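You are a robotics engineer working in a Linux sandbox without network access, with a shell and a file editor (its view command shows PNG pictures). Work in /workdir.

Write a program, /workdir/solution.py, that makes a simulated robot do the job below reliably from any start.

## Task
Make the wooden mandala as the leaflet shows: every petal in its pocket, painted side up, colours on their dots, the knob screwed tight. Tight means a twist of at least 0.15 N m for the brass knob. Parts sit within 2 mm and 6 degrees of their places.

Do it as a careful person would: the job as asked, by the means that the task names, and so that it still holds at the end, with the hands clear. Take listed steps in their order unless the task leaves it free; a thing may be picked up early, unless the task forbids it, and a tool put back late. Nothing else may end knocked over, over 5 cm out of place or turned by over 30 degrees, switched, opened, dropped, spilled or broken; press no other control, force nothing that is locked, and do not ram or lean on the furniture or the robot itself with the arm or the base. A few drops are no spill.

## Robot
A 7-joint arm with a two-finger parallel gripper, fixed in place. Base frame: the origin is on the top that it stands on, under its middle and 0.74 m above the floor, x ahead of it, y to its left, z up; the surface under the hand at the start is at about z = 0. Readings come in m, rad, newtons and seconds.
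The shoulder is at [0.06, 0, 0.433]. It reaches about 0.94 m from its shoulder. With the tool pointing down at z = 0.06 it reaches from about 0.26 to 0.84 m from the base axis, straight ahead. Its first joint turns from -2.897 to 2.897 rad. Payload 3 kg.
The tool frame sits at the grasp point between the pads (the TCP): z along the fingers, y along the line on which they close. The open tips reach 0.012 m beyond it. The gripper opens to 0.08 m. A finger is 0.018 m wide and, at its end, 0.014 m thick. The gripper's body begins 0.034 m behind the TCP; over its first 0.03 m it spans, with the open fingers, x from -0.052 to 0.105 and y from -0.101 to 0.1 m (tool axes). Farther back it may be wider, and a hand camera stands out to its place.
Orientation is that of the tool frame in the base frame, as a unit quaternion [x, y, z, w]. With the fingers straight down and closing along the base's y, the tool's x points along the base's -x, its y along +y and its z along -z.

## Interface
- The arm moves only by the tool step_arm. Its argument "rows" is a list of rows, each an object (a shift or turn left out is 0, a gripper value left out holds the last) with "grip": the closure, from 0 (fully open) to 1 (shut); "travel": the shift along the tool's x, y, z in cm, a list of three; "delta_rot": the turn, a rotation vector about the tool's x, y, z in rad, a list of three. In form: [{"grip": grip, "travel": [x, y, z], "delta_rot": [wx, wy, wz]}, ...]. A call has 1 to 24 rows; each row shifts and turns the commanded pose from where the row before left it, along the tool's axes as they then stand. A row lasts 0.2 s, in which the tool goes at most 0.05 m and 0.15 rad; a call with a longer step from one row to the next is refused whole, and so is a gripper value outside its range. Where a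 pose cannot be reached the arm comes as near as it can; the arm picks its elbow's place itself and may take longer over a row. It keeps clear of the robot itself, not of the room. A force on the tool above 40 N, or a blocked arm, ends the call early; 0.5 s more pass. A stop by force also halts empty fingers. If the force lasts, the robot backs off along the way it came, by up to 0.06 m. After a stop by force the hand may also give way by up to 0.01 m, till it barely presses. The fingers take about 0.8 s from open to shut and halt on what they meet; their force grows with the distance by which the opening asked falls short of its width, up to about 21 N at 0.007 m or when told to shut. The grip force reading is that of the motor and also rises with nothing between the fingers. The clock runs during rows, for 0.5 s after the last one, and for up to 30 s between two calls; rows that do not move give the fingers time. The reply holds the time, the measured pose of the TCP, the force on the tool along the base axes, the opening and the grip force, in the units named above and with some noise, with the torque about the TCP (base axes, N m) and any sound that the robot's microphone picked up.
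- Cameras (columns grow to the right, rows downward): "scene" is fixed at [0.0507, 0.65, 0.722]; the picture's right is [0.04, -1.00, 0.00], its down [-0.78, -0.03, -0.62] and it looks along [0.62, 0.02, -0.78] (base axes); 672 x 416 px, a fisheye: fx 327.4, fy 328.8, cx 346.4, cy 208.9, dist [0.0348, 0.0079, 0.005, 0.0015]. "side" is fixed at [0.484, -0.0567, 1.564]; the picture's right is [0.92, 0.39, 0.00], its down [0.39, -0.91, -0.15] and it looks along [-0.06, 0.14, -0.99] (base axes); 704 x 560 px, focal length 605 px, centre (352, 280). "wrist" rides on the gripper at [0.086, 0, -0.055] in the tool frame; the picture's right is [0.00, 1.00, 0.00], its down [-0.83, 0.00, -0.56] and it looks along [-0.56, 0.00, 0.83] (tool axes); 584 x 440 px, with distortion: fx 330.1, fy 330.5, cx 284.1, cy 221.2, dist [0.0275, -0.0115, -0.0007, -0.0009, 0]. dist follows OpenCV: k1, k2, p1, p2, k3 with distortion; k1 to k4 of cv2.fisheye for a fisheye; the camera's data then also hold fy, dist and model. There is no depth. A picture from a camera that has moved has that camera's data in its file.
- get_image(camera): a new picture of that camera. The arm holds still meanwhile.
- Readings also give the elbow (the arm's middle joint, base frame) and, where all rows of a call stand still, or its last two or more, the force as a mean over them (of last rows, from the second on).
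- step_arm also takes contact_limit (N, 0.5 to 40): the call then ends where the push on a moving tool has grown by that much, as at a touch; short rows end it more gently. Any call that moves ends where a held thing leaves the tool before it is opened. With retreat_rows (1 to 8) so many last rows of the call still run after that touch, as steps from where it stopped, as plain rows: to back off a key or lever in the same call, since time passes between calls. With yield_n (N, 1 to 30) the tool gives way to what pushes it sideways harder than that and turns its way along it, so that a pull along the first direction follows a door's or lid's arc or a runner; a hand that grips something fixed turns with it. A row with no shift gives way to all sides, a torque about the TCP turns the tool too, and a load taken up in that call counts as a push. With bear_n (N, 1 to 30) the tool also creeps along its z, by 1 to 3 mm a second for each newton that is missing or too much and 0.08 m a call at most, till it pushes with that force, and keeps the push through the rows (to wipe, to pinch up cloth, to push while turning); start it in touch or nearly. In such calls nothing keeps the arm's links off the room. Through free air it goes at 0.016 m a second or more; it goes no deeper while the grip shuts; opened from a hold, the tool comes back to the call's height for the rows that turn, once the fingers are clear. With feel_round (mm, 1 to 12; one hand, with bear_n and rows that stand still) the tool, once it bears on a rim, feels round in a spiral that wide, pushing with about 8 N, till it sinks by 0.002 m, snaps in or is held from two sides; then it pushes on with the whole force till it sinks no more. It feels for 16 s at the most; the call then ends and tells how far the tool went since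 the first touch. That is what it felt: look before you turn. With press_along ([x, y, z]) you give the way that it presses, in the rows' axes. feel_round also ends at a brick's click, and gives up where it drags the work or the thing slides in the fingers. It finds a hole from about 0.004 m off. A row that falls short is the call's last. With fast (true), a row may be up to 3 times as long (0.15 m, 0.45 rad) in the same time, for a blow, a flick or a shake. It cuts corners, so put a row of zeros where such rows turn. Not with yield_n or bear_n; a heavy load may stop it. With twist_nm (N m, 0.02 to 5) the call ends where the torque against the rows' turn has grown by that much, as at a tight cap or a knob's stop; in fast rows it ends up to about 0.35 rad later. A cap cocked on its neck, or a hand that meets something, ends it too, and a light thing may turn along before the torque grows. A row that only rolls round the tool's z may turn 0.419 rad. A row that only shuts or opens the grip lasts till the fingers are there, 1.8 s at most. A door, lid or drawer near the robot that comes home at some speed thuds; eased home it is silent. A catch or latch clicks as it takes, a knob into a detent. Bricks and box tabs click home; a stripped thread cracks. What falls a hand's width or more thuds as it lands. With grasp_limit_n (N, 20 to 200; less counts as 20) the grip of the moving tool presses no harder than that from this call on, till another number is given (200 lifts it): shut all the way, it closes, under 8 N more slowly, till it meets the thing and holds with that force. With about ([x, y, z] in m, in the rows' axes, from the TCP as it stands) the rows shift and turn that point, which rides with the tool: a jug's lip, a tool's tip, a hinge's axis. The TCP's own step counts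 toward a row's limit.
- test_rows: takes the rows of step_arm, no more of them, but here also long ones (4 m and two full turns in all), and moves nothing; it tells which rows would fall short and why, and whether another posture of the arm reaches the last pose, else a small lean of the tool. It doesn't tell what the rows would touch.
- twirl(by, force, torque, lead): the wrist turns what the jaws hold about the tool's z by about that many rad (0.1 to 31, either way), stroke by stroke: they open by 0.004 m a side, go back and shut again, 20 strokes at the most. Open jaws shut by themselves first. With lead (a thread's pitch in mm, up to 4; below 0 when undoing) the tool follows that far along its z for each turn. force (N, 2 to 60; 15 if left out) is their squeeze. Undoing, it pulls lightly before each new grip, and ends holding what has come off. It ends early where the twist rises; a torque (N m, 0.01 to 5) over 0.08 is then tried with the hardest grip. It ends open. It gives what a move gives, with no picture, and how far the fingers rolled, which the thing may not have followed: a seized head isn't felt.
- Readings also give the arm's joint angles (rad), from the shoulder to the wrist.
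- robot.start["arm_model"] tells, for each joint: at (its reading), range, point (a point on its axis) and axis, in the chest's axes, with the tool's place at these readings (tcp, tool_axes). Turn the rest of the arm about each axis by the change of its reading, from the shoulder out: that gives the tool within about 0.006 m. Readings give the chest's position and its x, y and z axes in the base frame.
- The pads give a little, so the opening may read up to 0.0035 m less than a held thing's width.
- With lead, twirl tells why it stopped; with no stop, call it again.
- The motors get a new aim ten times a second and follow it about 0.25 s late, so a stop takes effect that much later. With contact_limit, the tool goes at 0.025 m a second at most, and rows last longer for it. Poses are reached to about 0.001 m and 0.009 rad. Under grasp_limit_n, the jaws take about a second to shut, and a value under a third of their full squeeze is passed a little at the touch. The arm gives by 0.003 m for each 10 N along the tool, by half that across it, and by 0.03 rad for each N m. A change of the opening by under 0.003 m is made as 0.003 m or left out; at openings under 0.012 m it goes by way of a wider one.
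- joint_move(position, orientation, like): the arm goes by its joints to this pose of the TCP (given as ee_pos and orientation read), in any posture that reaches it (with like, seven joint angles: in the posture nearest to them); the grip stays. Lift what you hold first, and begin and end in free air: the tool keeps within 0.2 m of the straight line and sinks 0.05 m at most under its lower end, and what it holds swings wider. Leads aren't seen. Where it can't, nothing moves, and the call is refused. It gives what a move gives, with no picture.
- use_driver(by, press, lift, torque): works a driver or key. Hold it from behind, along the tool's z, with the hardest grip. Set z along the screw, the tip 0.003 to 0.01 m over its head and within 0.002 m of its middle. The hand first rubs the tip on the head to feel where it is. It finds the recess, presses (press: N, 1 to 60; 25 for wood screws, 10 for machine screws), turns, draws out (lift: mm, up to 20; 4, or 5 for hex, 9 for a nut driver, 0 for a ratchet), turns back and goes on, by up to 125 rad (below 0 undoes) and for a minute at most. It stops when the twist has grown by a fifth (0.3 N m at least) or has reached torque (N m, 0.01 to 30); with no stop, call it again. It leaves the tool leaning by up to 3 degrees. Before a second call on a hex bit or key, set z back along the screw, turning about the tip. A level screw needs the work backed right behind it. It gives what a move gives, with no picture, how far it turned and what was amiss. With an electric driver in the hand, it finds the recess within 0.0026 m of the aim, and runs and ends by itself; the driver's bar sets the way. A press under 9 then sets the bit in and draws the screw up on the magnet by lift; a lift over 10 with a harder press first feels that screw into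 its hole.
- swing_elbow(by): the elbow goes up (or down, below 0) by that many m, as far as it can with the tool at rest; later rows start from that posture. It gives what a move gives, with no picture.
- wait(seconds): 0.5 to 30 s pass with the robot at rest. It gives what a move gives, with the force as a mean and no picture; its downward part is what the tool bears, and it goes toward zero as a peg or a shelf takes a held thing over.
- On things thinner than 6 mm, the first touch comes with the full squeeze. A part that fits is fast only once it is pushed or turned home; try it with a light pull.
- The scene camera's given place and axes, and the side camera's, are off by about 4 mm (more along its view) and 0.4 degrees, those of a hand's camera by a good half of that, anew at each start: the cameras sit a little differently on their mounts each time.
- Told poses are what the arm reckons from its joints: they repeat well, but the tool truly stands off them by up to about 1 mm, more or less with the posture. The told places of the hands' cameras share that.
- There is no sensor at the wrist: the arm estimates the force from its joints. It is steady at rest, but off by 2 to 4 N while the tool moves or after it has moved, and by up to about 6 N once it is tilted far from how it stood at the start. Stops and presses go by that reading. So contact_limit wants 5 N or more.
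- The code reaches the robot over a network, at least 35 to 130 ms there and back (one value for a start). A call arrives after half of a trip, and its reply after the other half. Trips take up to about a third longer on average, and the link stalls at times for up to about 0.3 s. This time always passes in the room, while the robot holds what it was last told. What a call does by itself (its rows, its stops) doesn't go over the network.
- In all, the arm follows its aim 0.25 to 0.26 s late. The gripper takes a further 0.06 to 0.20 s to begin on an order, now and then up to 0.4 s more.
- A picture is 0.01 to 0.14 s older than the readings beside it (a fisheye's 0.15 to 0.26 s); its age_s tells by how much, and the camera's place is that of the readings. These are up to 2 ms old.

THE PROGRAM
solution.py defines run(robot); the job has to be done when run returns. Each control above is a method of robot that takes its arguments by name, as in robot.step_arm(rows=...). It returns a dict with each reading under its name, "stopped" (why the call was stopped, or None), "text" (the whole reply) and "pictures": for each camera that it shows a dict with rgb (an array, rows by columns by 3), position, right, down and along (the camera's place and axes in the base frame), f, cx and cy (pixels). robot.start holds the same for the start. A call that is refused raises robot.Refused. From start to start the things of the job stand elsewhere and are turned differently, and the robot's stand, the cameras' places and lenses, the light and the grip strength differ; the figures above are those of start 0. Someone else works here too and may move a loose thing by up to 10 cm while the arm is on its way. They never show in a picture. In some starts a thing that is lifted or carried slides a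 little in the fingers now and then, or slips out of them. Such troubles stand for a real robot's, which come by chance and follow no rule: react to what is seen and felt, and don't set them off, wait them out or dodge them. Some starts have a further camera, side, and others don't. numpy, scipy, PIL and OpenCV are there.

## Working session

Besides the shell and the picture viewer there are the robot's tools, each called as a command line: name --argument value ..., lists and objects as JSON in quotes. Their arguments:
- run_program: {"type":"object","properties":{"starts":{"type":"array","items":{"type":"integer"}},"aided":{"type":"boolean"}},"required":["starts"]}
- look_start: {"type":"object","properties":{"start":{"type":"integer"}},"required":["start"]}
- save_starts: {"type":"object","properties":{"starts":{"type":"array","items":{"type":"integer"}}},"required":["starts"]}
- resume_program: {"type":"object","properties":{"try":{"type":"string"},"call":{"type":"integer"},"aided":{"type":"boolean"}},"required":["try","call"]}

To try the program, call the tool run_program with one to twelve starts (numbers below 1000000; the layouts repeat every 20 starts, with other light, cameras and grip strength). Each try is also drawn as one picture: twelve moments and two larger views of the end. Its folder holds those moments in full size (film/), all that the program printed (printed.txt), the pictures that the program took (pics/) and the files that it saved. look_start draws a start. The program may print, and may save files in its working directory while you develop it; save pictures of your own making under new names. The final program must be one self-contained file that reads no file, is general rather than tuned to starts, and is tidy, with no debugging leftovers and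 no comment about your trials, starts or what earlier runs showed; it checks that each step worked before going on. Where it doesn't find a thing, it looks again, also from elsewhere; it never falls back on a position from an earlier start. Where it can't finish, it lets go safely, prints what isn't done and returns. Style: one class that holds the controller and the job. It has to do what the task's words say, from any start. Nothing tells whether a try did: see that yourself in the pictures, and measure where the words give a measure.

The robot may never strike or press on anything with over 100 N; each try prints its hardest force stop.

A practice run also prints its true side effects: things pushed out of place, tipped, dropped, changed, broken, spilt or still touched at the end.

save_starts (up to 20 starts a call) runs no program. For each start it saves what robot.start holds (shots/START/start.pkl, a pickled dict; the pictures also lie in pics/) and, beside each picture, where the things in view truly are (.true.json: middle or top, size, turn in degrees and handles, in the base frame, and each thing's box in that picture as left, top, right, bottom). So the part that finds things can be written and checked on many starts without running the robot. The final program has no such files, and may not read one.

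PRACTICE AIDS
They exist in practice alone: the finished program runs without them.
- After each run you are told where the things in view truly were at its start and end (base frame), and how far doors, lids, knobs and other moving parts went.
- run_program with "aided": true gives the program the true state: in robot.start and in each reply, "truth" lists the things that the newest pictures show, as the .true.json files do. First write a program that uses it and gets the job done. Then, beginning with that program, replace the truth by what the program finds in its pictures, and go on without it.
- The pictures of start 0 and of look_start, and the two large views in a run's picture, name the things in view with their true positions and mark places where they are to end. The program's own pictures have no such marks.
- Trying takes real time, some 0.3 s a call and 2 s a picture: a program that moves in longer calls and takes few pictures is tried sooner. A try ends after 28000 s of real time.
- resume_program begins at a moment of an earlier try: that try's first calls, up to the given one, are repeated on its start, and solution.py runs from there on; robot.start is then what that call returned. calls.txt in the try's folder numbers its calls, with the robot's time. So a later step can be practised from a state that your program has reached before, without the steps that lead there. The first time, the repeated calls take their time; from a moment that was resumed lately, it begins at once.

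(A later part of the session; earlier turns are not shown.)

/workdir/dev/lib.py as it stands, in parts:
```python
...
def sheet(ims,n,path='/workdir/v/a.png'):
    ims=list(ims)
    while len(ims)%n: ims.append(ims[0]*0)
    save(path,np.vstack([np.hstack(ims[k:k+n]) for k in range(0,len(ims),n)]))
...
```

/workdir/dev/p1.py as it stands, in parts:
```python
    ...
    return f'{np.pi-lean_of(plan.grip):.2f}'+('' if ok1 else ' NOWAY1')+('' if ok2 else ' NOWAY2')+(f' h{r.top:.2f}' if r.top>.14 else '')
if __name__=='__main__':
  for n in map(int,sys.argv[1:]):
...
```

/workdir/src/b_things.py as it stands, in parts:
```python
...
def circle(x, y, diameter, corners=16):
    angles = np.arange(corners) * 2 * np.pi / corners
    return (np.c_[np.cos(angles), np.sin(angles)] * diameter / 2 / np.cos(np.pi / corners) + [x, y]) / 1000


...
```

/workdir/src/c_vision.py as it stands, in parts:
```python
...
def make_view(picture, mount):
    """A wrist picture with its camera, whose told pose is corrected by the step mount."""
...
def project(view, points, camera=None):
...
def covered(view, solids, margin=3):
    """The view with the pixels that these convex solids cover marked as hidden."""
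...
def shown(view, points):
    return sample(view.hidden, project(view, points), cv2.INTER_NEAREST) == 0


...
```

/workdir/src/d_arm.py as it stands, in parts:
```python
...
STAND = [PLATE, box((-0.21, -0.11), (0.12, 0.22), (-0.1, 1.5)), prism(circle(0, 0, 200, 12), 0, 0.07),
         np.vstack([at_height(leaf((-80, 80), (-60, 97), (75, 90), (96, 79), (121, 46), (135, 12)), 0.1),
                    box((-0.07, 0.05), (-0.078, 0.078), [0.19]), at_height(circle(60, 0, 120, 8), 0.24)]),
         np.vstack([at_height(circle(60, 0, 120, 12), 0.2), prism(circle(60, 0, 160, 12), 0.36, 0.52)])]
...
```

run_program --starts '[401,402,403,404,409,410,414,415,417,419,400,405]' --aided false

```text
start 401: the program ran to its end; ended at 825 s after 498 calls; force stops 0; side effects: none; picture: runs/043_start401/film.png
truly, at the start (base frame, m): red petal middle [0.356, 0.252, 0.008], turned -171.0 degrees; orange petal middle [0.271, -0.237, 0.008], turned -178.0 degrees; yellow petal middle [0.269, 0.303, 0.008], turned 108.0 degrees; green petal middle [0.371, -0.223, 0.008], turned 21.0 degrees; blue petal middle [0.472, 0.279, 0.008], turned -171.0 degrees; purple petal middle [0.276, -0.315, 0.008], turned -31.0 degrees; pink petal middle [0.382, 0.159, 0.008], turned -158.0 degrees; dotted petal middle [0.213, 0.194, 0.01], turned 80.0 degrees; dotted petal middle [0.408, -0.44, 0.01], turned 167.0 degrees; dotted petal middle [0.118, 0.34, 0.01], turned 128.0 degrees; dotted petal middle [0.126, -0.283, 0.01], turned -6.0 degrees; dotted petal middle [0.431, 0.352, 0.01], turned 141.0 degrees; dotted petal middle [0.44, -0.361, 0.01], turned -98.0 degrees; dotted petal middle [0.274, 0.196, 0.01], turned -169.0 degrees; scalloped disc middle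 [0.531, -0.364, 0.006], turned 60.0 degrees; brass knob middle [0.179, -0.226, 0.009], turned 123.0 degrees
truly, at the end (base frame, m): red petal middle [0.402, -0.03, 0.025], turned 0.0 degrees; orange petal middle [0.365, -0.108, 0.025], turned -51.0 degrees; yellow petal middle [0.279, -0.127, 0.025], turned -103.0 degrees; green petal middle [0.211, -0.073, 0.025], turned -154.0 degrees; blue petal middle [0.212, 0.014, 0.025], turned 154.0 degrees; purple petal middle [0.279, 0.068, 0.025], turned 103.0 degrees; pink petal middle [0.364, 0.049, 0.025], turned 52.0 degrees; dotted petal middle [0.313, 0.018, 0.027], turned 77.0 degrees; dotted petal middle [0.345, -0.051, 0.027], turned -26.0 degrees; dotted petal middle [0.253, -0.03, 0.027], turned 180.0 degrees; dotted petal middle [0.346, -0.008, 0.027], turned 26.0 degrees; dotted petal middle [0.271, -0.068, 0.027], turned -128.0 degrees; dotted petal middle [0.313, -0.078, 0.027], turned -76.0 degrees; dotted petal middle [0.271, 0.009, 0.027], turned 129.0 degrees; scalloped disc middle [0.302, -0.03, 0.042], turned -167.0 degrees; brass knob middle [0.302, -0.03, 0.057], turned 179.0 degrees
The mandala is done.

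start 402: the program ran to its end; ended at 916 s after 551 calls; force stops 0; side effects: none; picture: runs/043_start402/film.png
truly, at the start (base frame, m): red petal middle [0.374, 0.018, 0.008], turned -143.0 degrees; orange petal middle [0.013, -0.203, 0.008], turned -134.0 degrees; yellow petal middle [0.654, -0.11, 0.008], turned -102.0 degrees; green petal middle [0.181, -0.288, 0.008], turned -65.0 degrees; blue petal middle [0.715, -0.45, 0.008], turned -115.0 degrees; purple petal middle [0.185, 0.0, 0.008], turned -108.0 degrees; pink petal middle [0.743, -0.13, 0.008], turned 13.0 degrees; dotted petal middle [0.716, 0.017, 0.01], turned -4.0 degrees; dotted petal middle [0.161, -0.13, 0.01], turned -52.0 degrees; dotted petal middle [0.848, -0.155, 0.01], turned -16.0 degrees; dotted petal middle [0.101, -0.221, 0.01], turned 133.0 degrees; dotted petal middle [0.846, -0.283, 0.01], turned -128.0 degrees; dotted petal middle [0.002, -0.441, 0.01], turned -86.0 degrees; dotted petal middle [0.565, -0.217, 0.01], turned -29.0 degrees; scalloped disc middle [-0.051, -0.308, 0.006], turned -161.0 degrees; brass knob middle [0.091, -0.456, 0.009], turned 141.0 degrees
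truly, at the end (base frame, m): red petal middle [0.37, -0.301, 0.025], turned -90.0 degrees; orange petal middle [0.291, -0.264, 0.025], turned -142.0 degrees; yellow petal middle [0.272, -0.179, 0.025], turned 168.0 degrees; green petal middle [0.327, -0.111, 0.025], turned 116.0 degrees; blue petal middle [0.414, -0.111, 0.025], turned 64.0 degrees; purple petal middle [0.468, -0.18, 0.025], turned 13.0 degrees; pink petal middle [0.448, -0.264, 0.025], turned -39.0 degrees; dotted petal middle [0.348, -0.246, 0.027], turned -116.0 degrees; dotted petal middle [0.391, -0.246, 0.027], turned -65.0 degrees; dotted petal middle [0.322, -0.212, 0.027], turned -167.0 degrees; dotted petal middle [0.331, -0.17, 0.027], turned 141.0 degrees; dotted petal middle [0.37, -0.153, 0.027], turned 90.0 degrees; dotted petal middle [0.417, -0.213, 0.027], turned -13.0 degrees; dotted petal middle [0.408, -0.171, 0.027], turned 39.0 degrees; scalloped disc middle [0.37, -0.201, 0.042], turned -77.0 degrees; brass knob middle [0.37, -0.201, 0.057], turned 111.0 degrees
A part has left the fingers (purple); I will look for it.
The mandala is done.

start 403: the program ran to its end; ended at 817 s after 487 calls; force stops 0; side effects: none; picture: runs/043_start403/film.png
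truly, at the start (base frame, m): red petal middle [0.38, 0.312, 0.008], turned -109.0 degrees; orange petal middle [0.147, -0.276, 0.008], turned -42.0 degrees; yellow petal middle [0.629, 0.041, 0.008], turned -113.0 degrees; green petal middle [0.205, -0.441, 0.008], turned -177.0 degrees; blue petal middle [0.647, 0.347, 0.008], turned -121.0 degrees; purple petal middle [0.246, -0.165, 0.008], turned -64.0 degrees; pink petal middle [0.559, 0.133, 0.008], turned 150.0 degrees; dotted petal middle [0.734, 0.043, 0.01], turned 46.0 degrees; dotted petal middle [0.356, -0.428, 0.01], turned -98.0 degrees; dotted petal middle [0.409, 0.408, 0.01], turned 59.0 degrees; dotted petal middle [0.06, -0.211, 0.01], turned -59.0 degrees; dotted petal middle [0.271, 0.223, 0.01], turned 5.0 degrees; dotted petal middle [0.341, -0.225, 0.01], turned 44.0 degrees; dotted petal middle [0.637, 0.189, 0.01], turned -145.0 degrees; scalloped disc middle [0.269, -0.322, 0.006], turned -102.0 degrees; brass knob middle [0.191, -0.213, 0.009], turned -3.0 degrees
truly, at the end (base frame, m): red petal middle [0.474, -0.093, 0.025], turned -45.0 degrees; orange petal middle [0.392, -0.121, 0.025], turned -97.0 degrees; yellow petal middle [0.319, -0.076, 0.025], turned -148.0 degrees; green petal middle [0.309, 0.011, 0.025], turned 161.0 degrees; blue petal middle [0.371, 0.072, 0.025], turned 109.0 degrees; purple petal middle [0.457, 0.063, 0.025], turned 58.0 degrees; pink petal middle [0.504, -0.011, 0.025], turned 6.0 degrees; dotted petal middle [0.377, -0.063, 0.027], turned -123.0 degrees; dotted petal middle [0.45, -0.038, 0.027], turned -19.0 degrees; dotted petal middle [0.445, 0.004, 0.027], turned 32.0 degrees; dotted petal middle [0.369, 0.013, 0.027], turned 135.0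 degrees; dotted petal middle [0.42, -0.068, 0.027], turned -71.0 degrees; dotted petal middle [0.355, -0.027, 0.027], turned -173.0 degrees; dotted petal middle [0.409, 0.027, 0.027], turned 83.0 degrees; scalloped disc middle [0.404, -0.022, 0.042], turned -58.0 degrees; brass knob middle [0.404, -0.022, 0.057], turned 144.0 degrees
A part has left the fingers (dotted); I will look for it.
The mandala is done.

start 404: the program ran to its end; ended at 821 s after 475 calls; force stops 0; side effects: none; picture: runs/043_start404/film.png
truly, at the start (base frame, m): red petal middle [0.668, -0.303, 0.008], turned 123.0 degrees; orange petal middle [-0.033, -0.312, 0.008], turned -85.0 degrees; yellow petal middle [0.551, -0.242, 0.008], turned -132.0 degrees; green petal middle [0.071, -0.41, 0.008], turned -92.0 degrees; blue petal middle [0.734, -0.435, 0.008], turned -105.0 degrees; purple petal middle [-0.138, -0.368, 0.008], turned -54.0 degrees; pink petal middle [0.603, -0.51, 0.008], turned 96.0 degrees; dotted petal middle [0.636, -0.228, 0.01], turned 162.0 degrees; dotted petal middle [0.123, -0.223, 0.01], turned -91.0 degrees; dotted petal middle [0.787, -0.28, 0.01], turned -122.0 degrees; dotted petal middle [-0.046, -0.228, 0.01], turned -116.0 degrees; dotted petal middle [0.565, -0.425, 0.01], turned -128.0 degrees; dotted petal middle [0.005, -0.452, 0.01], turned -12.0 degrees; dotted petal middle [0.563, -0.137, 0.01], turned 122.0 degrees; scalloped disc middle [-0.041, -0.541, 0.006], turned -167.0 degrees; brass knob middle [0.07, -0.294, 0.009], turned -51.0 degrees
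truly, at the end (base frame, m): red petal middle [0.32, -0.401, 0.025], turned -90.0 degrees; orange petal middle [0.241, -0.363, 0.025], turned -142.0 degrees; yellow petal middle [0.221, -0.279, 0.025], turned 167.0 degrees; green petal middle [0.276, -0.211, 0.025], turned 116.0 degrees; blue petal middle [0.363, -0.211, 0.025], turned 64.0 degrees; purple petal middle [0.417, -0.278, 0.025], turned 13.0 degrees; pink petal middle [0.398, -0.363, 0.025], turned -39.0 degrees; dotted petal middle [0.281, -0.27, 0.027], turned 142.0 degrees; dotted petal middle [0.358, -0.27, 0.027], turned 39.0 degrees; dotted petal middle [0.34, -0.344, 0.027], turned -64.0 degrees; dotted petal middle [0.298, -0.345, 0.027], turned -115.0 degrees; dotted petal middle [0.272, -0.311, 0.027], turned -167.0 degrees; dotted petal middle [0.367, -0.311, 0.027], turned -13.0 degrees; dotted petal middle [0.32, -0.251, 0.027], turned 90.0 degrees; scalloped disc middle [0.319, -0.301, 0.042], turned -103.0 degrees; brass knob middle [0.319, -0.301, 0.057], turned 58.0 degrees
The mandala is done.

start 409: the program ran to its end; ended at 794 s after 461 calls; force stops 0; side effects: none; picture: runs/043_start409/film.png
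truly, at the start (base frame, m): red petal middle [0.294, 0.53, 0.008], turned 99.0 degrees; orange petal middle [0.306, -0.198, 0.008], turned -21.0 degrees; yellow petal middle [0.521, 0.494, 0.008], turned -52.0 degrees; green petal middle [0.425, -0.013, 0.008], turned -4.0 degrees; blue petal middle [0.22, 0.401, 0.008], turned -125.0 degrees; purple petal middle [0.219, -0.091, 0.008], turned -24.0 degrees; pink petal middle [0.09, 0.43, 0.008], turned -75.0 degrees; dotted petal middle [0.351, 0.624, 0.01], turned 149.0 degrees; dotted petal middle [0.442, -0.213, 0.01], turned -61.0 degrees; dotted petal middle [0.42, 0.353, 0.01], turned 158.0 degrees; dotted petal middle [0.345, -0.023, 0.01], turned -75.0 degrees; dotted petal middle [0.112, 0.527, 0.01], turned -41.0 degrees; dotted petal middle [0.26, -0.008, 0.01], turned 7.0 degrees; dotted petal middle [0.394, 0.483, 0.01], turned 76.0 degrees; scalloped disc middle [0.343, -0.285, 0.006], turned -154.0 degrees; brass knob middle [0.539, -0.123, 0.009], turned 107.0 degrees
truly, at the end (base frame, m): red petal middle [0.401, 0.17, 0.025], turned 0.0 degrees; orange petal middle [0.364, 0.092, 0.025], turned -52.0 degrees; yellow petal middle [0.279, 0.072, 0.025], turned -103.0 degrees; green petal middle [0.211, 0.126, 0.025], turned -154.0 degrees; blue petal middle [0.211, 0.213, 0.025], turned 154.0 degrees; purple petal middle [0.278, 0.267, 0.025], turned 103.0 degrees; pink petal middle [0.363, 0.248, 0.025], turned 51.0 degrees; dotted petal middle [0.252, 0.17, 0.027], turned 180.0 degrees; dotted petal middle [0.312, 0.217, 0.027], turned 77.0 degrees; dotted petal middle [0.27, 0.208, 0.027], turned 129.0 degrees; dotted petal middle [0.27, 0.131, 0.027], turned -128.0 degrees; dotted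 petal middle [0.345, 0.148, 0.027], turned -25.0 degrees; dotted petal middle [0.312, 0.122, 0.027], turned -78.0 degrees; dotted petal middle [0.345, 0.191, 0.027], turned 26.0 degrees; scalloped disc middle [0.301, 0.17, 0.042], turned -65.0 degrees; brass knob middle [0.301, 0.17, 0.057], turned 25.0 degrees
The mandala is done.

start 410: the program ran to its end; ended at 1073 s after 632 calls; force stops 0; side effects: none; picture: runs/043_start410/film.png
truly, at the start (base frame, m): red petal middle [0.545, -0.162, 0.008], turned 112.0 degrees; orange petal middle [-0.158, -0.432, 0.008], turned -91.0 degrees; yellow petal middle [0.776, -0.343, 0.008], turned 4.0 degrees; green petal middle [0.017, -0.39, 0.008], turned -172.0 degrees; blue petal middle [0.534, -0.404, 0.008], turned -161.0 degrees; purple petal middle [0.09, -0.204, 0.008], turned -93.0 degrees; pink petal middle [0.318, -0.092, 0.008], turned 8.0 degrees; dotted petal middle [0.549, -0.033, 0.01], turned -40.0 degrees; dotted petal middle [0.058, -0.557, 0.01], turned 82.0 degrees; dotted petal middle [0.602, -0.266, 0.01], turned 77.0 degrees; dotted petal middle [0.008, -0.187, 0.01], turned -87.0 degrees; dotted petal middle [0.515, -0.34, 0.01], turned -14.0 degrees; dotted petal middle [0.124, -0.328, 0.01], turned 138.0 degrees; dotted petal middle [0.727, -0.093, 0.01], turned 66.0 degrees; scalloped disc middle [-0.016, -0.484, 0.006], turned 95.0 degrees; brass knob middle [0.084, -0.406, 0.009], turned 12.0 degrees
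truly, at the end (base frame, m): red petal middle [0.32, -0.402, 0.025], turned -90.0 degrees; orange petal middle [0.241, -0.364, 0.025], turned -141.0 degrees; yellow petal middle [0.222, -0.279, 0.025], turned 167.0 degrees; green petal middle [0.277, -0.211, 0.025], turned 116.0 degrees; blue petal middle [0.364, -0.211, 0.025], turned 64.0 degrees; purple petal middle [0.417, -0.279, 0.025], turned 13.0 degrees; pink petal middle [0.398, -0.364, 0.025], turned -38.0 degrees; dotted petal middle [0.298, -0.346, 0.027], turned -115.0 degrees; dotted petal middle [0.341, -0.345, 0.027], turned -64.0 degrees; dotted petal middle [0.282, -0.272, 0.027], turned 141.0 degrees; dotted petal middle [0.32, -0.253, 0.027], turned 90.0 degrees; dotted petal middle [0.358, -0.271, 0.027], turned 38.0 degrees; dotted petal middle [0.272, -0.312, 0.027], turned -167.0 degrees; dotted petal middle [0.367, -0.312, 0.027], turned -13.0 degrees; scalloped disc middle [0.32, -0.301, 0.042], turned 154.0 degrees; brass knob middle [0.32, -0.302, 0.057], turned 30.0 degrees
A part has left the fingers (dotted); I will look for it.
A part has left the fingers (dotted); I will look for it.
The mandala is done.

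start 414: the program ran to its end; ended at 843 s after 504 calls; force stops 0; side effects: none; picture: runs/043_start414/film.png
truly, at the start (base frame, m): red petal middle [0.027, 0.366, 0.008], turned -103.0 degrees; orange petal middle [0.298, -0.083, 0.008], turned -19.0 degrees; yellow petal middle [0.218, 0.493, 0.008], turned -132.0 degrees; green petal middle [0.397, 0.06, 0.008], turned 167.0 degrees; blue petal middle [0.416, 0.673, 0.008], turned 144.0 degrees; purple petal middle [0.199, -0.05, 0.008], turned 22.0 degrees; pink petal middle [0.311, 0.481, 0.008], turned 5.0 degrees; dotted petal middle [0.23, 0.601, 0.01], turned -75.0 degrees; dotted petal middle [0.428, -0.065, 0.01], turned -84.0 degrees; dotted petal middle [0.12, 0.588, 0.01], turned 155.0 degrees; dotted petal middle [0.242, -0.179, 0.01], turned -75.0 degrees; dotted petal middle [0.482, 0.55, 0.01], turned 1.0 degrees; dotted petal middle [0.481, -0.025, 0.01], turned -86.0 degrees; dotted petal middle [0.415, 0.455, 0.01], turned -116.0 degrees; scalloped disc middle [0.502, -0.122, 0.006], turned -66.0 degrees; brass knob middle [0.355, -0.013, 0.009], turned -139.0 degrees
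truly, at the end (base frame, m): red petal middle [0.402, 0.268, 0.025], turned 0.0 degrees; orange petal middle [0.363, 0.19, 0.025], turned -52.0 degrees; yellow petal middle [0.279, 0.171, 0.025], turned -103.0 degrees; green petal middle [0.211, 0.225, 0.025], turned -154.0 degrees; blue petal middle [0.211, 0.312, 0.025], turned 154.0 degrees; purple petal middle [0.279, 0.366, 0.025], turned 103.0 degrees; pink petal middle [0.364, 0.346, 0.025], turned 52.0 degrees; dotted petal middle [0.312, 0.221, 0.027], turned -77.0 degrees; dotted petal middle [0.345, 0.247, 0.027], turned -26.0 degrees; dotted petal middle [0.271, 0.306, 0.027], turned 129.0 degrees; dotted petal middle [0.253, 0.268, 0.027], turned -180.0 degrees; dotted petal middle [0.271, 0.231, 0.027], turned -129.0 degrees; dotted petal middle [0.345, 0.289, 0.027], turned 26.0 degrees; dotted petal middle [0.312, 0.316, 0.027], turned 77.0 degrees; scalloped disc middle [0.301, 0.268, 0.042], turned -13.0 degrees; brass knob middle [0.301, 0.268, 0.057], turned 3.0 degrees
A part has left the fingers (purple); I will look for it.
The mandala is done.

start 415: the program ran to its end; ended at 1168 s after 745 calls; force stops 0; side effects: none; picture: runs/043_start415/film.png
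truly, at the start (base frame, m): red petal middle [0.327, 0.37, 0.008], turned 162.0 degrees; orange petal middle [0.391, -0.307, 0.008], turned 0.0 degrees; yellow petal middle [0.494, 0.342, 0.008], turned -90.0 degrees; green petal middle [0.403, -0.164, 0.008], turned 156.0 degrees; blue petal middle [0.417, 0.274, 0.008], turned 82.0 degrees; purple petal middle [0.345, -0.377, 0.008], turned -13.0 degrees; pink petal middle [0.22, 0.373, 0.008], turned -19.0 degrees; dotted petal middle [0.408, 0.514, 0.01], turned -175.0 degrees; dotted petal middle [0.313, -0.125, 0.01], turned 19.0 degrees; dotted petal middle [0.26, 0.521, 0.01], turned 98.0 degrees; dotted petal middle [0.125, -0.198, 0.01], turned -25.0 degrees; dotted petal middle [0.325, 0.456, 0.01], turned 3.0 degrees; dotted petal middle [0.6, -0.247, 0.01], turned -159.0 degrees; dotted petal middle [0.173, 0.489, 0.01], turned 127.0 degrees; scalloped disc middle [0.519, -0.225, 0.006], turned 94.0 degrees; brass knob middle [0.251, -0.163, 0.009], turned 6.0 degrees
truly, at the end (base frame, m): red petal middle [0.402, 0.07, 0.025], turned 0.0 degrees; orange petal middle [0.364, -0.008, 0.025], turned -52.0 degrees; yellow petal middle [0.28, -0.028, 0.025], turned -103.0 degrees; green petal middle [0.212, 0.026, 0.025], turned -154.0 degrees; blue petal middle [0.211, 0.113, 0.025], turned 155.0 degrees; purple petal middle [0.28, 0.168, 0.025], turned 103.0 degrees; pink petal middle [0.365, 0.148, 0.025], turned 52.0 degrees; dotted petal middle [0.313, 0.022, 0.027], turned -77.0 degrees; dotted petal middle [0.272, 0.108, 0.027], turned 129.0 degrees; dotted petal middle [0.254, 0.07, 0.027], turned -180.0 degrees; dotted petal middle [0.081, -0.102, 0.01], turned -11.0 degrees; dotted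 petal middle [0.272, 0.031, 0.027], turned -129.0 degrees; dotted petal middle [0.346, 0.091, 0.027], turned 26.0 degrees; dotted petal middle [0.313, 0.117, 0.027], turned 77.0 degrees; scalloped disc middle [0.519, -0.225, 0.006], turned 94.0 degrees; brass knob middle [0.251, -0.163, 0.009], turned 6.0 degrees
A part has left the fingers (dotted); I will look for it.
Not done; still to be fitted: dotted, disc, knob

start 417: the program ran to its end; ended at 872 s after 522 calls; force stops 0; side effects: none; picture: runs/043_start417/film.png
truly, at the start (base frame, m): red petal middle [0.682, 0.198, 0.008], turned 93.0 degrees; orange petal middle [0.223, -0.312, 0.008], turned -44.0 degrees; yellow petal middle [0.255, 0.209, 0.008], turned 74.0 degrees; green petal middle [0.145, -0.488, 0.008], turned -70.0 degrees; blue petal middle [0.403, 0.121, 0.008], turned 23.0 degrees; purple petal middle [0.008, -0.169, 0.008], turned -79.0 degrees; pink petal middle [0.477, 0.058, 0.008], turned 125.0 degrees; dotted petal middle [0.541, 0.139, 0.01], turned -102.0 degrees; dotted petal middle [0.122, -0.165, 0.01], turned 39.0 degrees; dotted petal middle [0.412, 0.322, 0.01], turned 86.0 degrees; dotted petal middle [-0.047, -0.392, 0.01], turned 44.0 degrees; dotted petal middle [0.568, -0.023, 0.01], turned -37.0 degrees; dotted petal middle [0.259, -0.428, 0.01], turned -117.0 degrees; dotted petal middle [0.682, -0.043, 0.01], turned 36.0 degrees; scalloped disc middle [0.176, -0.399, 0.006], turned -27.0 degrees; brass knob middle [0.254, -0.554, 0.009], turned -146.0 degrees
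truly, at the end (base frame, m): red petal middle [0.403, -0.166, 0.025], turned -45.0 degrees; orange petal middle [0.321, -0.194, 0.025], turned -96.0 degrees; yellow petal middle [0.247, -0.147, 0.025], turned -148.0 degrees; green petal middle [0.237, -0.061, 0.025], turned 161.0 degrees; blue petal middle [0.299, 0.001, 0.025], turned 109.0 degrees; purple petal middle [0.385, -0.01, 0.025], turned 58.0 degrees; pink petal middle [0.433, -0.084, 0.025], turned 7.0 degrees; dotted petal middle [0.297, -0.06, 0.027], turned 135.0 degrees; dotted petal middle [0.284, -0.1, 0.027], turned -174.0 degrees; dotted petal middle [0.306, -0.136, 0.027], turned -123.0 degrees; dotted petal middle [0.338, -0.046, 0.027], turned 84.0 degrees; dotted petal middle [0.348, -0.141, 0.027], turned -71.0 degrees; dotted petal middle [0.378, -0.111, 0.027], turned -19.0 degrees; dotted petal middle [0.373, -0.069, 0.027], turned 32.0 degrees; scalloped disc middle [0.332, -0.094, 0.042], turned 70.0 degrees; brass knob middle [0.332, -0.095, 0.057], turned 45.0 degrees
A part has left the fingers (pink); I will look for it.
The mandala is done.

start 419: the program ran to its end; ended at 902 s after 551 calls; force stops 0; side effects: none; picture: runs/043_start419/film.png
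truly, at the start (base frame, m): red petal middle [0.639, -0.46, 0.008], turned -92.0 degrees; orange petal middle [0.024, -0.254, 0.008], turned -94.0 degrees; yellow petal middle [0.657, -0.388, 0.008], turned 1.0 degrees; green petal middle [0.115, -0.486, 0.008], turned 104.0 degrees; blue petal middle [0.575, -0.245, 0.008], turned 76.0 degrees; purple petal middle [0.14, -0.161, 0.008], turned -126.0 degrees; pink petal middle [0.671, -0.245, 0.008], turned 153.0 degrees; dotted petal middle [0.769, -0.145, 0.01], turned -106.0 degrees; dotted petal middle [0.193, -0.244, 0.01], turned 83.0 degrees; dotted petal middle [0.568, -0.325, 0.01], turned -17.0 degrees; dotted petal middle [-0.051, -0.213, 0.01], turned 132.0 degrees; dotted petal middle [0.616, -0.138, 0.01], turned 45.0 degrees; dotted petal middle [0.142, -0.298, 0.01], turned -100.0 degrees; dotted petal middle [0.763, -0.396, 0.01], turned 174.0 degrees; scalloped disc middle [-0.044, -0.533, 0.006], turned -52.0 degrees; brass knob middle [0.041, -0.613, 0.009], turned -10.0 degrees
truly, at the end (base frame, m): red petal middle [0.369, -0.401, 0.025], turned -90.0 degrees; orange petal middle [0.291, -0.363, 0.025], turned -141.0 degrees; yellow petal middle [0.271, -0.278, 0.025], turned 167.0 degrees; green petal middle [0.326, -0.211, 0.025], turned 116.0 degrees; blue petal middle [0.413, -0.211, 0.025], turned 64.0 degrees; purple petal middle [0.468, -0.278, 0.025], turned 12.0 degrees; pink petal middle [0.448, -0.363, 0.025], turned -39.0 degrees; dotted petal middle [0.417, -0.312, 0.027], turned -13.0 degrees; dotted petal middle [0.331, -0.27, 0.027], turned 142.0 degrees; dotted petal middle [0.37, -0.253, 0.027], turned 90.0 degrees; dotted petal middle [0.39, -0.345, 0.027],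 turned -65.0 degrees; dotted petal middle [0.408, -0.271, 0.027], turned 39.0 degrees; dotted petal middle [0.321, -0.312, 0.027], turned -167.0 degrees; dotted petal middle [0.348, -0.345, 0.027], turned -116.0 degrees; scalloped disc middle [0.37, -0.302, 0.042], turned 0.0 degrees; brass knob middle [0.37, -0.301, 0.057], turned 4.0 degrees
A part has left the fingers (green); I will look for it.
A part has left the fingers (knob); I will look for it.
The mandala is done.

start 400: the program ran to its end; ended at 809 s after 495 calls; force stops 0; side effects: none; picture: runs/043_start400/film.png
truly, at the start (base frame, m): red petal middle [0.562, 0.503, 0.008], turned -129.0 degrees; orange petal middle [0.289, -0.258, 0.008], turned -91.0 degrees; yellow petal middle [0.732, 0.198, 0.008], turned -78.0 degrees; green petal middle [0.372, -0.176, 0.008], turned -99.0 degrees; blue petal middle [0.797, 0.306, 0.008], turned 10.0 degrees; purple petal middle [0.24, -0.04, 0.008], turned -29.0 degrees; pink petal middle [0.511, 0.371, 0.008], turned 155.0 degrees; dotted petal middle [0.434, 0.303, 0.01], turned 17.0 degrees; dotted petal middle [0.338, -0.095, 0.01], turned -91.0 degrees; dotted petal middle [0.647, 0.15, 0.01], turned 53.0 degrees; dotted petal middle [0.227, -0.184, 0.01], turned -15.0 degrees; dotted petal middle [0.621, 0.401, 0.01], turned -19.0 degrees; dotted petal middle [0.492, -0.335, 0.01], turned 22.0 degrees; dotted petal middle [0.829, 0.122, 0.01], turned -34.0 degrees; scalloped disc middle [0.177, -0.344, 0.006], turned -151.0 degrees; brass knob middle [0.391, -0.379, 0.009], turned -41.0 degrees
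truly, at the end (base frame, m): red petal middle [0.545, -0.023, 0.025], turned -45.0 degrees; orange petal middle [0.464, -0.052, 0.025], turned -97.0 degrees; yellow petal middle [0.39, -0.005, 0.025], turned -148.0 degrees; green petal middle [0.38, 0.081, 0.025], turned 161.0 degrees; blue petal middle [0.442, 0.143, 0.025], turned 109.0 degrees; purple petal middle [0.528, 0.133, 0.025], turned 58.0 degrees; pink petal middle [0.574, 0.06, 0.025], turned 7.0 degrees; dotted petal middle [0.449, 0.007, 0.027], turned -122.0 degrees; dotted petal middle [0.427, 0.043, 0.027], turned -174.0 degrees; dotted petal middle [0.441, 0.083, 0.027], turned 135.0 degrees; dotted petal middle [0.491, 0.002, 0.027], turned -70.0 degrees; dotted petal middle [0.516, 0.074, 0.027], turned 33.0 degrees; dotted petal middle [0.481, 0.097, 0.027], turned 84.0 degrees; dotted petal middle [0.521, 0.032, 0.027], turned -19.0 degrees; scalloped disc middle [0.476, 0.048, 0.042], turned -7.0 degrees; brass knob middle [0.475, 0.048, 0.057], turned 18.0 degrees
The mandala is done.

start 405: the program ran to its end; ended at 902 s after 531 calls; force stops 0; side effects: none; picture: runs/043_start405/film.png
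truly, at the start (base frame, m): red petal middle [0.338, 0.402, 0.008], turned -25.0 degrees; orange petal middle [0.228, -0.043, 0.008], turned -115.0 degrees; yellow petal middle [0.601, 0.448, 0.008], turned 82.0 degrees; green petal middle [0.327, -0.038, 0.008], turned -5.0 degrees; blue petal middle [0.214, 0.624, 0.008], turned -89.0 degrees; purple petal middle [0.567, -0.109, 0.008], turned -157.0 degrees; pink petal middle [0.355, 0.566, 0.008], turned 103.0 degrees; dotted petal middle [0.245, 0.542, 0.01], turned 16.0 degrees; dotted petal middle [0.314, -0.15, 0.01], turned 138.0 degrees; dotted petal middle [0.232, 0.449, 0.01], turned 35.0 degrees; dotted petal middle [0.178, -0.195, 0.01], turned 18.0 degrees; dotted petal middle [0.485, 0.527, 0.01], turned -130.0 degrees; dotted petal middle [0.404, -0.102, 0.01], turned -98.0 degrees; dotted petal middle [0.356, 0.485, 0.01], turned 77.0 degrees; scalloped disc middle [0.382, -0.259, 0.006], turned -99.0 degrees; brass knob middle [0.493, -0.201, 0.009], turned 149.0 degrees
truly, at the end (base frame, m): red petal middle [0.401, 0.168, 0.025], turned -1.0 degrees; orange petal middle [0.362, 0.091, 0.025], turned -52.0 degrees; yellow petal middle [0.277, 0.072, 0.025], turned -104.0 degrees; green petal middle [0.209, 0.127, 0.025], turned -155.0 degrees; blue petal middle [0.211, 0.214, 0.025], turned 153.0 degrees; purple petal middle [0.28, 0.267, 0.025], turned 102.0 degrees; pink petal middle [0.364, 0.247, 0.025], turned 51.0 degrees; dotted petal middle [0.252, 0.17, 0.027], turned 179.0 degrees; dotted petal middle [0.311, 0.122, 0.027], turned -78.0 degrees; dotted petal middle [0.345, 0.19, 0.027], turned 25.0 degrees; dotted petal middle [0.27, 0.209, 0.027], turned 128.0 degrees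; dotted petal middle [0.27, 0.131, 0.027], turned -129.0 degrees; dotted petal middle [0.345, 0.147, 0.027], turned -27.0 degrees; dotted petal middle [0.312, 0.217, 0.027], turned 76.0 degrees; scalloped disc middle [0.3, 0.169, 0.042], turned -14.0 degrees; brass knob middle [0.301, 0.169, 0.057], turned 49.0 degrees
The mandala is done.
```

View /workdir/runs/043_start415/film.png

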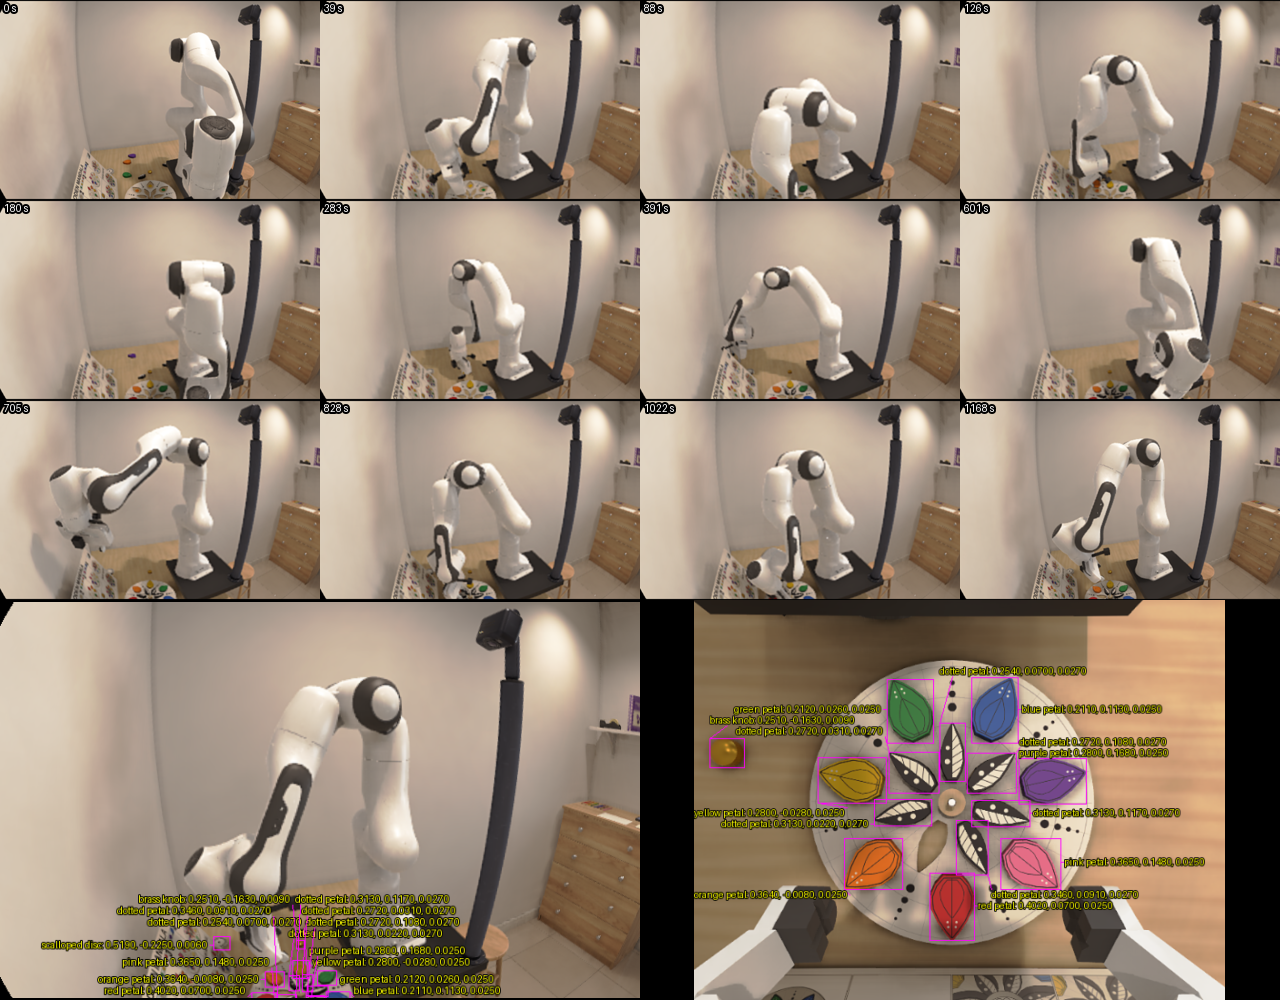

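```bash
cd /workdir/runs/043_start415; ls . pics | head -30; ls pics | wc -l; wc -l calls.txt; sed -n 1,5p calls.txt | cut -c1-300
```

```text
.:
calls.txt
film
film.png
pics
printed.txt
solution.py

pics:
000_scene.json
000_scene.png
000_side.json
000_side.png
000_wrist.json
000_wrist.png
003_wrist.json
003_wrist.png
006_wrist.json
006_wrist.png
008_wrist.json
008_wrist.png
011_wrist.json
011_wrist.png
013_wrist.json
013_wrist.png
016_wrist.json
016_wrist.png
018_wrist.json
018_wrist.png
021_wrist.json
480
744 calls.txt
1 1.6 s step_arm
2 4.3 s joint_move
3 4.3 s get_image
4 7.6 s joint_move
5 7.7 s get_image
```

```bash
cd /workdir/dev; cat ../runs/043_start415/pics/003_wrist.json | head -c 900; echo; cat > y1.py <<'E'
from lib import *
import os
run='/workdir/runs/043_start415'
calls={int(l.split()[0]):l.split()[1:] for l in open(run+'/calls.txt')}
def load(n):
    d=json.load(open(f'{run}/pics/{n:03d}_wrist.json')); d['rgb']=cv2.imread(f'{run}/pics/{n:03d}_wrist.png')[...,::-1]
    return make_view(d,np.zeros(6))
N=sorted(int(os.path.basename(f)[:3]) for f in glob.glob(run+'/pics/*_wrist.png'))
if __name__=='__main__':
  for n in N:
    v=load(n); c=covered(v,STAND)
    P=np.array([[.125,-.198,.019],[.081,-.102,.019]])
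    ok=shown(c,P)&(((P-v.camera[:3,3])@v.camera[:3,2])>0)
    print(n,calls.get(n,[''])[0],np.round(v.camera[:3,3],3),ok.astype(int),end=' | ' if N.index(n)%3<2 else '\n')
E
python y1.py
```

```text
{"position": [0.3143, -0.0004, 0.5775], "right": [-0.0042, 1.0, -0.0025], "down": [0.957, 0.0047, 0.2901], "along": [0.2901, -0.0011, -0.957], "f": 330.1, "cx": 284.1, "cy": 221.2, "fy": 330.5, "dist": [0.0275, -0.0115, -0.0007, -0.0009, 0], "model": "radial", "age_s": 0.118}
0  [0.14  0.424 0.375] [0 0] | 3 4.3 [ 0.314 -0.     0.578] [0 0] | 6 11.8 [0.304 0.067 0.319] [0 0]
8 14.0 [0.217 0.172 0.218] [0 0] | 11 17.2 [0.179 0.078 0.202] [0 0] | 13 21.1 [ 0.282 -0.066  0.218] [0 0]
16 26.8 [0.478 0.108 0.178] [1 1] | 18 30.5 [0.219 0.476 0.4  ] [0 0] | 21 35.1 [0.584 0.491 0.4  ] [0 0]
25 41.4 [ 0.584 -0.353  0.401] [0 0] | 27 44.2 [ 0.275 -0.436  0.346] [1 0] | 30 47.3 [0.449 0.161 0.276] [1 0]
32 51.3 [ 0.408 -0.225  0.191] [0 0] | 36 59.8 [ 0.494 -0.205  0.113] [1 0] | 46 70.5 [0.302 0.069 0.13 ] [1 1]
59 88.3 [0.302 0.069 0.13 ] [1 1] | 63 95.1 [0.548 0.347 0.19 ] [0 0] | 68 100.9 [0.493 0.272 0.139] [0 0]
78 114.2 [ 0.264 -0.096  0.155] [0 0] | 88 129.2 [ 0.264 -0.096  0.156] [0 0] | 92 133.8 [ 0.33  -0.308  0.191] [0 0]
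96 137.5 [ 0.298 -0.307  0.126] [0 0] | 104 150.9 [0.306 0.063 0.141] [0 0] | 116 166.9 [0.31  0.06  0.144] [0 0]
119 169.4 [0.294 0.366 0.19 ] [0 0] | 123 174.3 [0.415 0.341 0.126] [0 0] | 131 187.5 [0.31  0.069 0.143] [0 0]
142 201.8 [0.31  0.069 0.142] [0 0] | 146 208.9 [0.302 0.07  0.269] [0 0] | 148 211.2 [0.188 0.325 0.19 ] [0 0]
152 216.9 [0.133 0.403 0.126] [0 0] | 160 226.8 [0.306 0.076 0.143] [0 0] | 168 249.1 [0.307 0.076 0.143] [0 0]
172 254.0 [ 0.255 -0.356  0.125] [0 0] | 181 266.7 [0.3   0.077 0.142] [0 0] | 190 280.2 [0.3   0.077 0.143] [0 0]
193 284.1 [0.446 0.234 0.19 ] [0 0] | 197 290.4 [0.331 0.286 0.121] [0 0] | 200 293.8 [0.37  0.162 0.125] [0 0]
210 304.5 [0.301 0.109 0.142] [0 0] | 220 324.0 [0.301 0.108 0.142] [0 0] | 223 327.6 [0.302 0.069 0.269] [0 0]
227 332.4 [ 0.232 -0.154  0.126] [0 0] | 235 345.6 [0.323 0.042 0.143] [0 0] | 246 359.6 [0.324 0.042 0.144] [0 0]
249 363.2 [0.24  0.451 0.126] [0 0] | 258 376.0 [0.323 0.097 0.142] [0 0] | 267 387.4 [0.324 0.097 0.143] [0 0]
271 393.4 [0.321 0.507 0.126] [0 0] | 281 407.9 [ 0.332 -0.064  0.142] [0 0] | 291 418.8 [ 0.332 -0.065  0.143] [0 0]
296 426.9 [ 0.074 -0.206  0.191] [1 1] | 299 431.0 [ 0.1   -0.186  0.172] [1 0] | 308 443.4 [ 0.126 -0.199  0.199] [1 0]
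311 445.7 [ 0.652 -0.228  0.19 ] [0 0] | 314 450.2 [ 0.648 -0.23   0.16 ] [0 0] | 322 461.8 [0.299 0.068 0.177] [0 0]
333 476.6 [0.3   0.069 0.179] [0 0] | 336 480.9 [0.228 0.458 0.191] [0 0] | 339 485.7 [0.272 0.437 0.125] [0 0]
348 502.5 [0.338 0.069 0.144] [0 1] | 358 520.2 [0.337 0.07  0.144] [0 1] | 361 527.3 [0.223 0.422 0.126] [0 0]
369 544.4 [0.269 0.084 0.143] [0 0] | 378 558.5 [0.27  0.085 0.143] [0 0] | 381 562.2 [0.306 0.068 0.34 ] [0 0]
384 568.4 [0.156 0.268 0.324] [0 0] | 386 571.1 [0.476 0.329 0.324] [0 0] | 389 577.8 [ 0.391 -0.341  0.324] [0 0]
391 579.5 [ 0.319 -0.058  0.191] [0 0] | 393 583.2 [0.307 0.069 0.339] [1 0] | 395 586.3 [0.057 0.369 0.324] [0 0]
398 591.4 [0.225 0.166 0.174] [0 0] | 402 596.9 [0.407 0.068 0.325] [1 0] | 404 601.5 [0.056 0.368 0.324] [0 0]
407 605.4 [0.308 0.063 0.164] [0 0] | 410 611.2 [0.357 0.156 0.324] [0 0] | 412 616.0 [0.207 0.282 0.325] [0 0]
415 621.2 [0.427 0.342 0.324] [0 0] | 418 626.1 [ 0.39  -0.241  0.324] [0 0] | 420 632.3 [ 0.157 -0.231  0.34 ] [1 0]
422 635.5 [ 0.233 -0.061  0.2  ] [0 0] | 424 638.5 [0.211 0.03  0.19 ] [0 0] | 426 641.4 [0.308 0.07  0.339] [0 0]
428 644.9 [0.107 0.283 0.325] [0 0] | 430 647.8 [0.426 0.342 0.324] [0 0] | 434 655.5 [ 0.39  -0.341  0.324] [0 0]
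436 661.5 [ 0.332 -0.051  0.191] [0 0] | 438 662.6 [0.301 0.068 0.268] [0 0] | 440 666.2 [0.307 0.068 0.34 ] [0 0]
442 669.2 [0.156 0.268 0.324] [0 0] | 444 672.6 [0.427 0.342 0.324] [0 0] | 447 677.4 [ 0.377 -0.293  0.324] [0 0]
449 680.6 [ 0.318 -0.059  0.191] [0 0] | 451 683.2 [0.307 0.068 0.34 ] [0 0] | 454 690.3 [0.207 0.282 0.324] [0 0]
456 693.3 [0.577 0.428 0.324] [0 0] | 459 701.2 [ 0.527 -0.379  0.324] [1 0] | 461 705.1 [ 0.157 -0.232  0.339] [1 0]
463 707.1 [0.221 0.008 0.19 ] [0 0] | 465 710.5 [0.302 0.07  0.269] [0 0] | 467 713.9 [0.394 0.119 0.324] [0 0]
470 720.6 [0.156 0.268 0.324] [0 0] | 473 724.6 [0.39  0.378 0.324] [0 0] | 476 730.9 [ 0.378 -0.29   0.324] [0 0]
478 736.5 [ 0.301 -0.067  0.19 ] [0 0] | 480 740.6 [0.307 0.069 0.339] [0 0] | 482 745.8 [0.07  0.317 0.324] [0 0]
484 748.3 [0.39  0.478 0.324] [0 0] | 488 753.2 [ 0.527 -0.204  0.324] [0 0] | 490 756.3 [ 0.157 -0.23   0.34 ] [1 0]
493 761.6 [ 0.289 -0.068  0.19 ] [0 0] | 495 764.7 [0.223 0.002 0.19 ] [0 0] | 497 768.4 [0.302 0.07  0.269] [0 0]
499 772.0 [0.307 0.068 0.34 ] [1 0] | 501 778.4 [0.057 0.368 0.324] [0 0] | 504 783.2 [0.307 0.064 0.162] [0 0]
507 786.6 [0.394 0.119 0.324] [0 0] | 509 791.0 [0.244 0.318 0.324] [0 0] | 511 795.0 [0.527 0.342 0.324] [0 0]
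515 802.0 [ 0.427 -0.378  0.325] [0 0] | 517 807.0 [ 0.157 -0.231  0.339] [1 0] | 519 810.8 [0.22  0.009 0.19 ] [0 0]
521 815.7 [0.307 0.069 0.339] [0 0] | 523 818.7 [0.157 0.268 0.324] [0 0] | 525 823.5 [0.389 0.379 0.324] [0 0]
528 827.5 [ 0.428 -0.377  0.324] [0 0] | 530 829.5 [ 0.208 -0.318  0.324] [1 1] | 532 832.0 [ 0.365 -0.123  0.19 ] [0 0]
535 835.9 [0.208 0.034 0.19 ] [0 0] | 537 837.0 [0.302 0.069 0.27 ] [0 0] | 539 840.5 [0.308 0.069 0.339] [0 0]
541 842.0 [0.157 0.269 0.325] [0 0] | 543 843.6 [0.478 0.328 0.323] [0 0] | 546 847.7 [ 0.391 -0.34   0.324] [0 0]
548 849.3 [ 0.311 -0.062  0.19 ] [0 0] | 550 850.7 [0.307 0.068 0.339] [0 0] | 552 853.3 [0.057 0.368 0.324] [0 0]
555 854.4 [0.207 0.189 0.161] [0 0] | 558 861.1 [0.355 0.152 0.19 ] [0 0] | 561 863.8 [0.408 0.068 0.324] [1 0]
563 865.1 [0.07  0.419 0.323] [0 0] | 565 868.0 [0.425 0.516 0.324] [0 0] | 569 875.2 [ 0.477 -0.19   0.324] [0 0]
571 880.2 [ 0.208 -0.318  0.324] [1 1] | 573 883.2 [ 0.385 -0.046  0.19 ] [0 0] | 575 888.5 [0.213 0.023 0.191] [0 0]
577 891.0 [0.307 0.069 0.339] [0 0] | 580 893.7 [0.299 0.069 0.188] [0 0] | 589 910.0 [0.298 0.054 0.167] [0 0]
592 912.9 [0.302 0.069 0.19 ] [0 0] | 602 929.9 [0.302 0.069 0.19 ] [0 0] | 605 936.5 [0.302 0.07  0.269] [0 0]
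606 936.6 [0.302 0.07  0.269] [0 0] | 608 939.9 [ 0.345 -0.064  0.181] [0 0] | 610 943.4 [ 0.345 -0.064  0.181] [0 0]
612 946.1 [ 0.316 -0.     0.19 ] [0 0] | 614 948.3 [0.439 0.1   0.176] [0 0] | 616 952.7 [ 0.311 -0.048  0.176] [0 0]
618 955.6 [ 0.334 -0.049  0.177] [0 0] | 620 962.4 [0.421 0.131 0.177] [0 0] | 622 965.5 [0.364 0.007 0.22 ] [0 0]
625 970.5 [0.356 0.155 0.324] [0 0] | 627 973.6 [0.206 0.281 0.324] [0 0] | 629 977.3 [0.477 0.328 0.324] [0 0]
632 980.1 [ 0.427 -0.205  0.324] [0 0] | 634 981.9 [ 0.158 -0.232  0.34 ] [1 0] | 636 986.5 [ 0.23  -0.059  0.199] [0 0]
638 990.0 [ 0.286 -0.044  0.191] [0 0] | 640 994.8 [0.307 0.068 0.34 ] [0 0] | 642 997.7 [0.244 0.319 0.324] [0 0]
644 1000.9 [0.526 0.342 0.323] [0 0] | 648 1006.4 [ 0.391 -0.34   0.323] [0 0] | 650 1009.2 [ 0.349 -0.07   0.191] [0 0]
652 1010.8 [0.302 0.068 0.269] [0 0] | 655 1015.5 [0.308 0.068 0.34 ] [0 0] | 657 1018.5 [0.156 0.268 0.324] [0 0]
659 1021.7 [0.376 0.43  0.324] [0 0] | 663 1025.7 [ 0.427 -0.204  0.324] [0 0] | 665 1029.2 [ 0.244 -0.282  0.324] [1 0]
667 1033.1 [ 0.286 -0.071  0.191] [0 0] | 669 1040.1 [0.204 0.039 0.19 ] [0 0] | 671 1044.8 [0.206 0.048 0.203] [0 0]
673 1047.5 [0.29  0.121 0.155] [1 1] | 675 1050.8 [0.408 0.069 0.324] [1 0] | 678 1054.5 [0.07  0.319 0.324] [0 0]
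680 1058.3 [0.39  0.479 0.324] [0 0] | 683 1065.3 [ 0.478 -0.191  0.324] [0 0] | 686 1069.9 [ 0.158 -0.231  0.339] [1 0]
688 1076.9 [0.221 0.009 0.19 ] [0 0] | 690 1078.5 [0.302 0.07  0.27 ] [0 0] | 692 1082.3 [0.308 0.069 0.339] [0 0]
694 1086.5 [0.07  0.319 0.324] [0 0] | 696 1091.6 [0.427 0.342 0.324] [0 0] | 699 1094.4 [ 0.478 -0.192  0.324] [0 0]
701 1097.5 [ 0.157 -0.231  0.34 ] [1 0] | 703 1101.4 [ 0.289 -0.068  0.191] [0 0] | 705 1104.7 [0.223 0.001 0.191] [0 0]
707 1110.1 [0.307 0.069 0.34 ] [0 0] | 710 1113.0 [0.296 0.081 0.192] [0 0] | 720 1127.9 [0.292 0.059 0.221] [0 0]
722 1133.0 [0.307 0.069 0.339] [0 0] | 724 1134.7 [0.107 0.282 0.324] [0 0] | 726 1138.4 [0.426 0.342 0.324] [0 0]
729 1145.4 [ 0.528 -0.377  0.324] [1 0] | 731 1148.3 [ 0.158 -0.232  0.339] [1 0] | 733 1152.0 [ 0.236 -0.061  0.199] [0 0]
735 1155.3 [0.307 0.069 0.339] [0 0] | 737 1157.7 [0.207 0.282 0.324] [0 0] | 739 1160.2 [0.578 0.429 0.324] [0 0]
743 1166.0 [ 0.564 -0.341  0.324] [0 0] | 745  [ 0.378 -0.025  0.191] [0 0] | 748  [0.302 0.069 0.268] [0 0]
750  [0.307 0.069 0.339] [0 0] | 752  [0.107 0.282 0.324] [0 0] | 754  [0.564 0.379 0.323] [0 0]
757  [ 0.377 -0.291  0.324] [0 0] | 759  [ 0.308 -0.063  0.19 ] [0 0] | 761  [0.307 0.069 0.339] [0 0]
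763  [0.107 0.282 0.324] [0 0] | 765  [0.39  0.479 0.324] [0 0] | 768  [ 0.427 -0.204  0.324] [0 0]
770  [ 0.158 -0.232  0.339] [1 0] | 772  [ 0.296 -0.04   0.19 ] [0 0] | 774  [0.302 0.07  0.27 ] [0 0]
776  [0.308 0.068 0.34 ] [0 0] | 778  [0.156 0.269 0.324] [0 0] | 780  [0.39  0.379 0.324] [0 0]
785  [ 0.565 -0.241  0.324] [1 0] | 787  [ 0.158 -0.231  0.339] [1 0] | 789  [ 0.224 -0.056  0.199] [0 0]
791  [0.21  0.036 0.19 ] [0 0] | 793  [0.307 0.069 0.339] [0 0] | 795  [0.07  0.319 0.324] [0 0]
797  [0.427 0.342 0.324] [0 0] | 800  [ 0.39  -0.342  0.324] [0 0] | 802  [ 0.311 -0.063  0.191] [0 0]
804  [0.302 0.07  0.269] [0 0] | 
```

```bash
cd /workdir/dev; sed -n 288,312p ../runs/043_start415/calls.txt | tr '\n' ';'; cat > y2.py <<'E'
from y1 import *
ims=[]
for n in (296,299,308,530,571,673):
    v=load(n); im=np.ascontiguousarray(v.rgb.astype(np.uint8))
    for P,c in (([.125,-.198,.019],(0,255,255)),([.081,-.102,.019],(255,0,255))):
        u=project(v,np.array(P)); cv2.circle(im,tuple(np.round(u).astype(int).tolist()),25,c,1)
    cv2.putText(im,str(n),(5,20),0,.7,(255,255,0),2); ims.append(im)
sheet(ims,3)
E
python y2.py
```

```text
288 416.4 s step_arm;289 417.5 s step_arm;290 418.7 s step_arm;291 418.8 s get_image;292 420.3 s step_arm;293 422.4 s joint_move;294 422.5 s get_image;295 425.3 s step_arm;296 426.9 s joint_move;297 427.0 s get_image;298 427.8 s step_arm;299 431.0 s step_arm;300 431.8 s step_arm;301 432.9 s step_arm;302 434.1 s step_arm;303 436.4 s joint_move;304 439.1 s joint_move;305 439.2 s get_image;306 440.1 s step_arm;307 442.6 s step_arm;308 443.4 s step_arm;309 444.2 s step_arm;310 445.0 s step_arm;311 445.7 s step_arm;312 447.9 s step_arm;
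```

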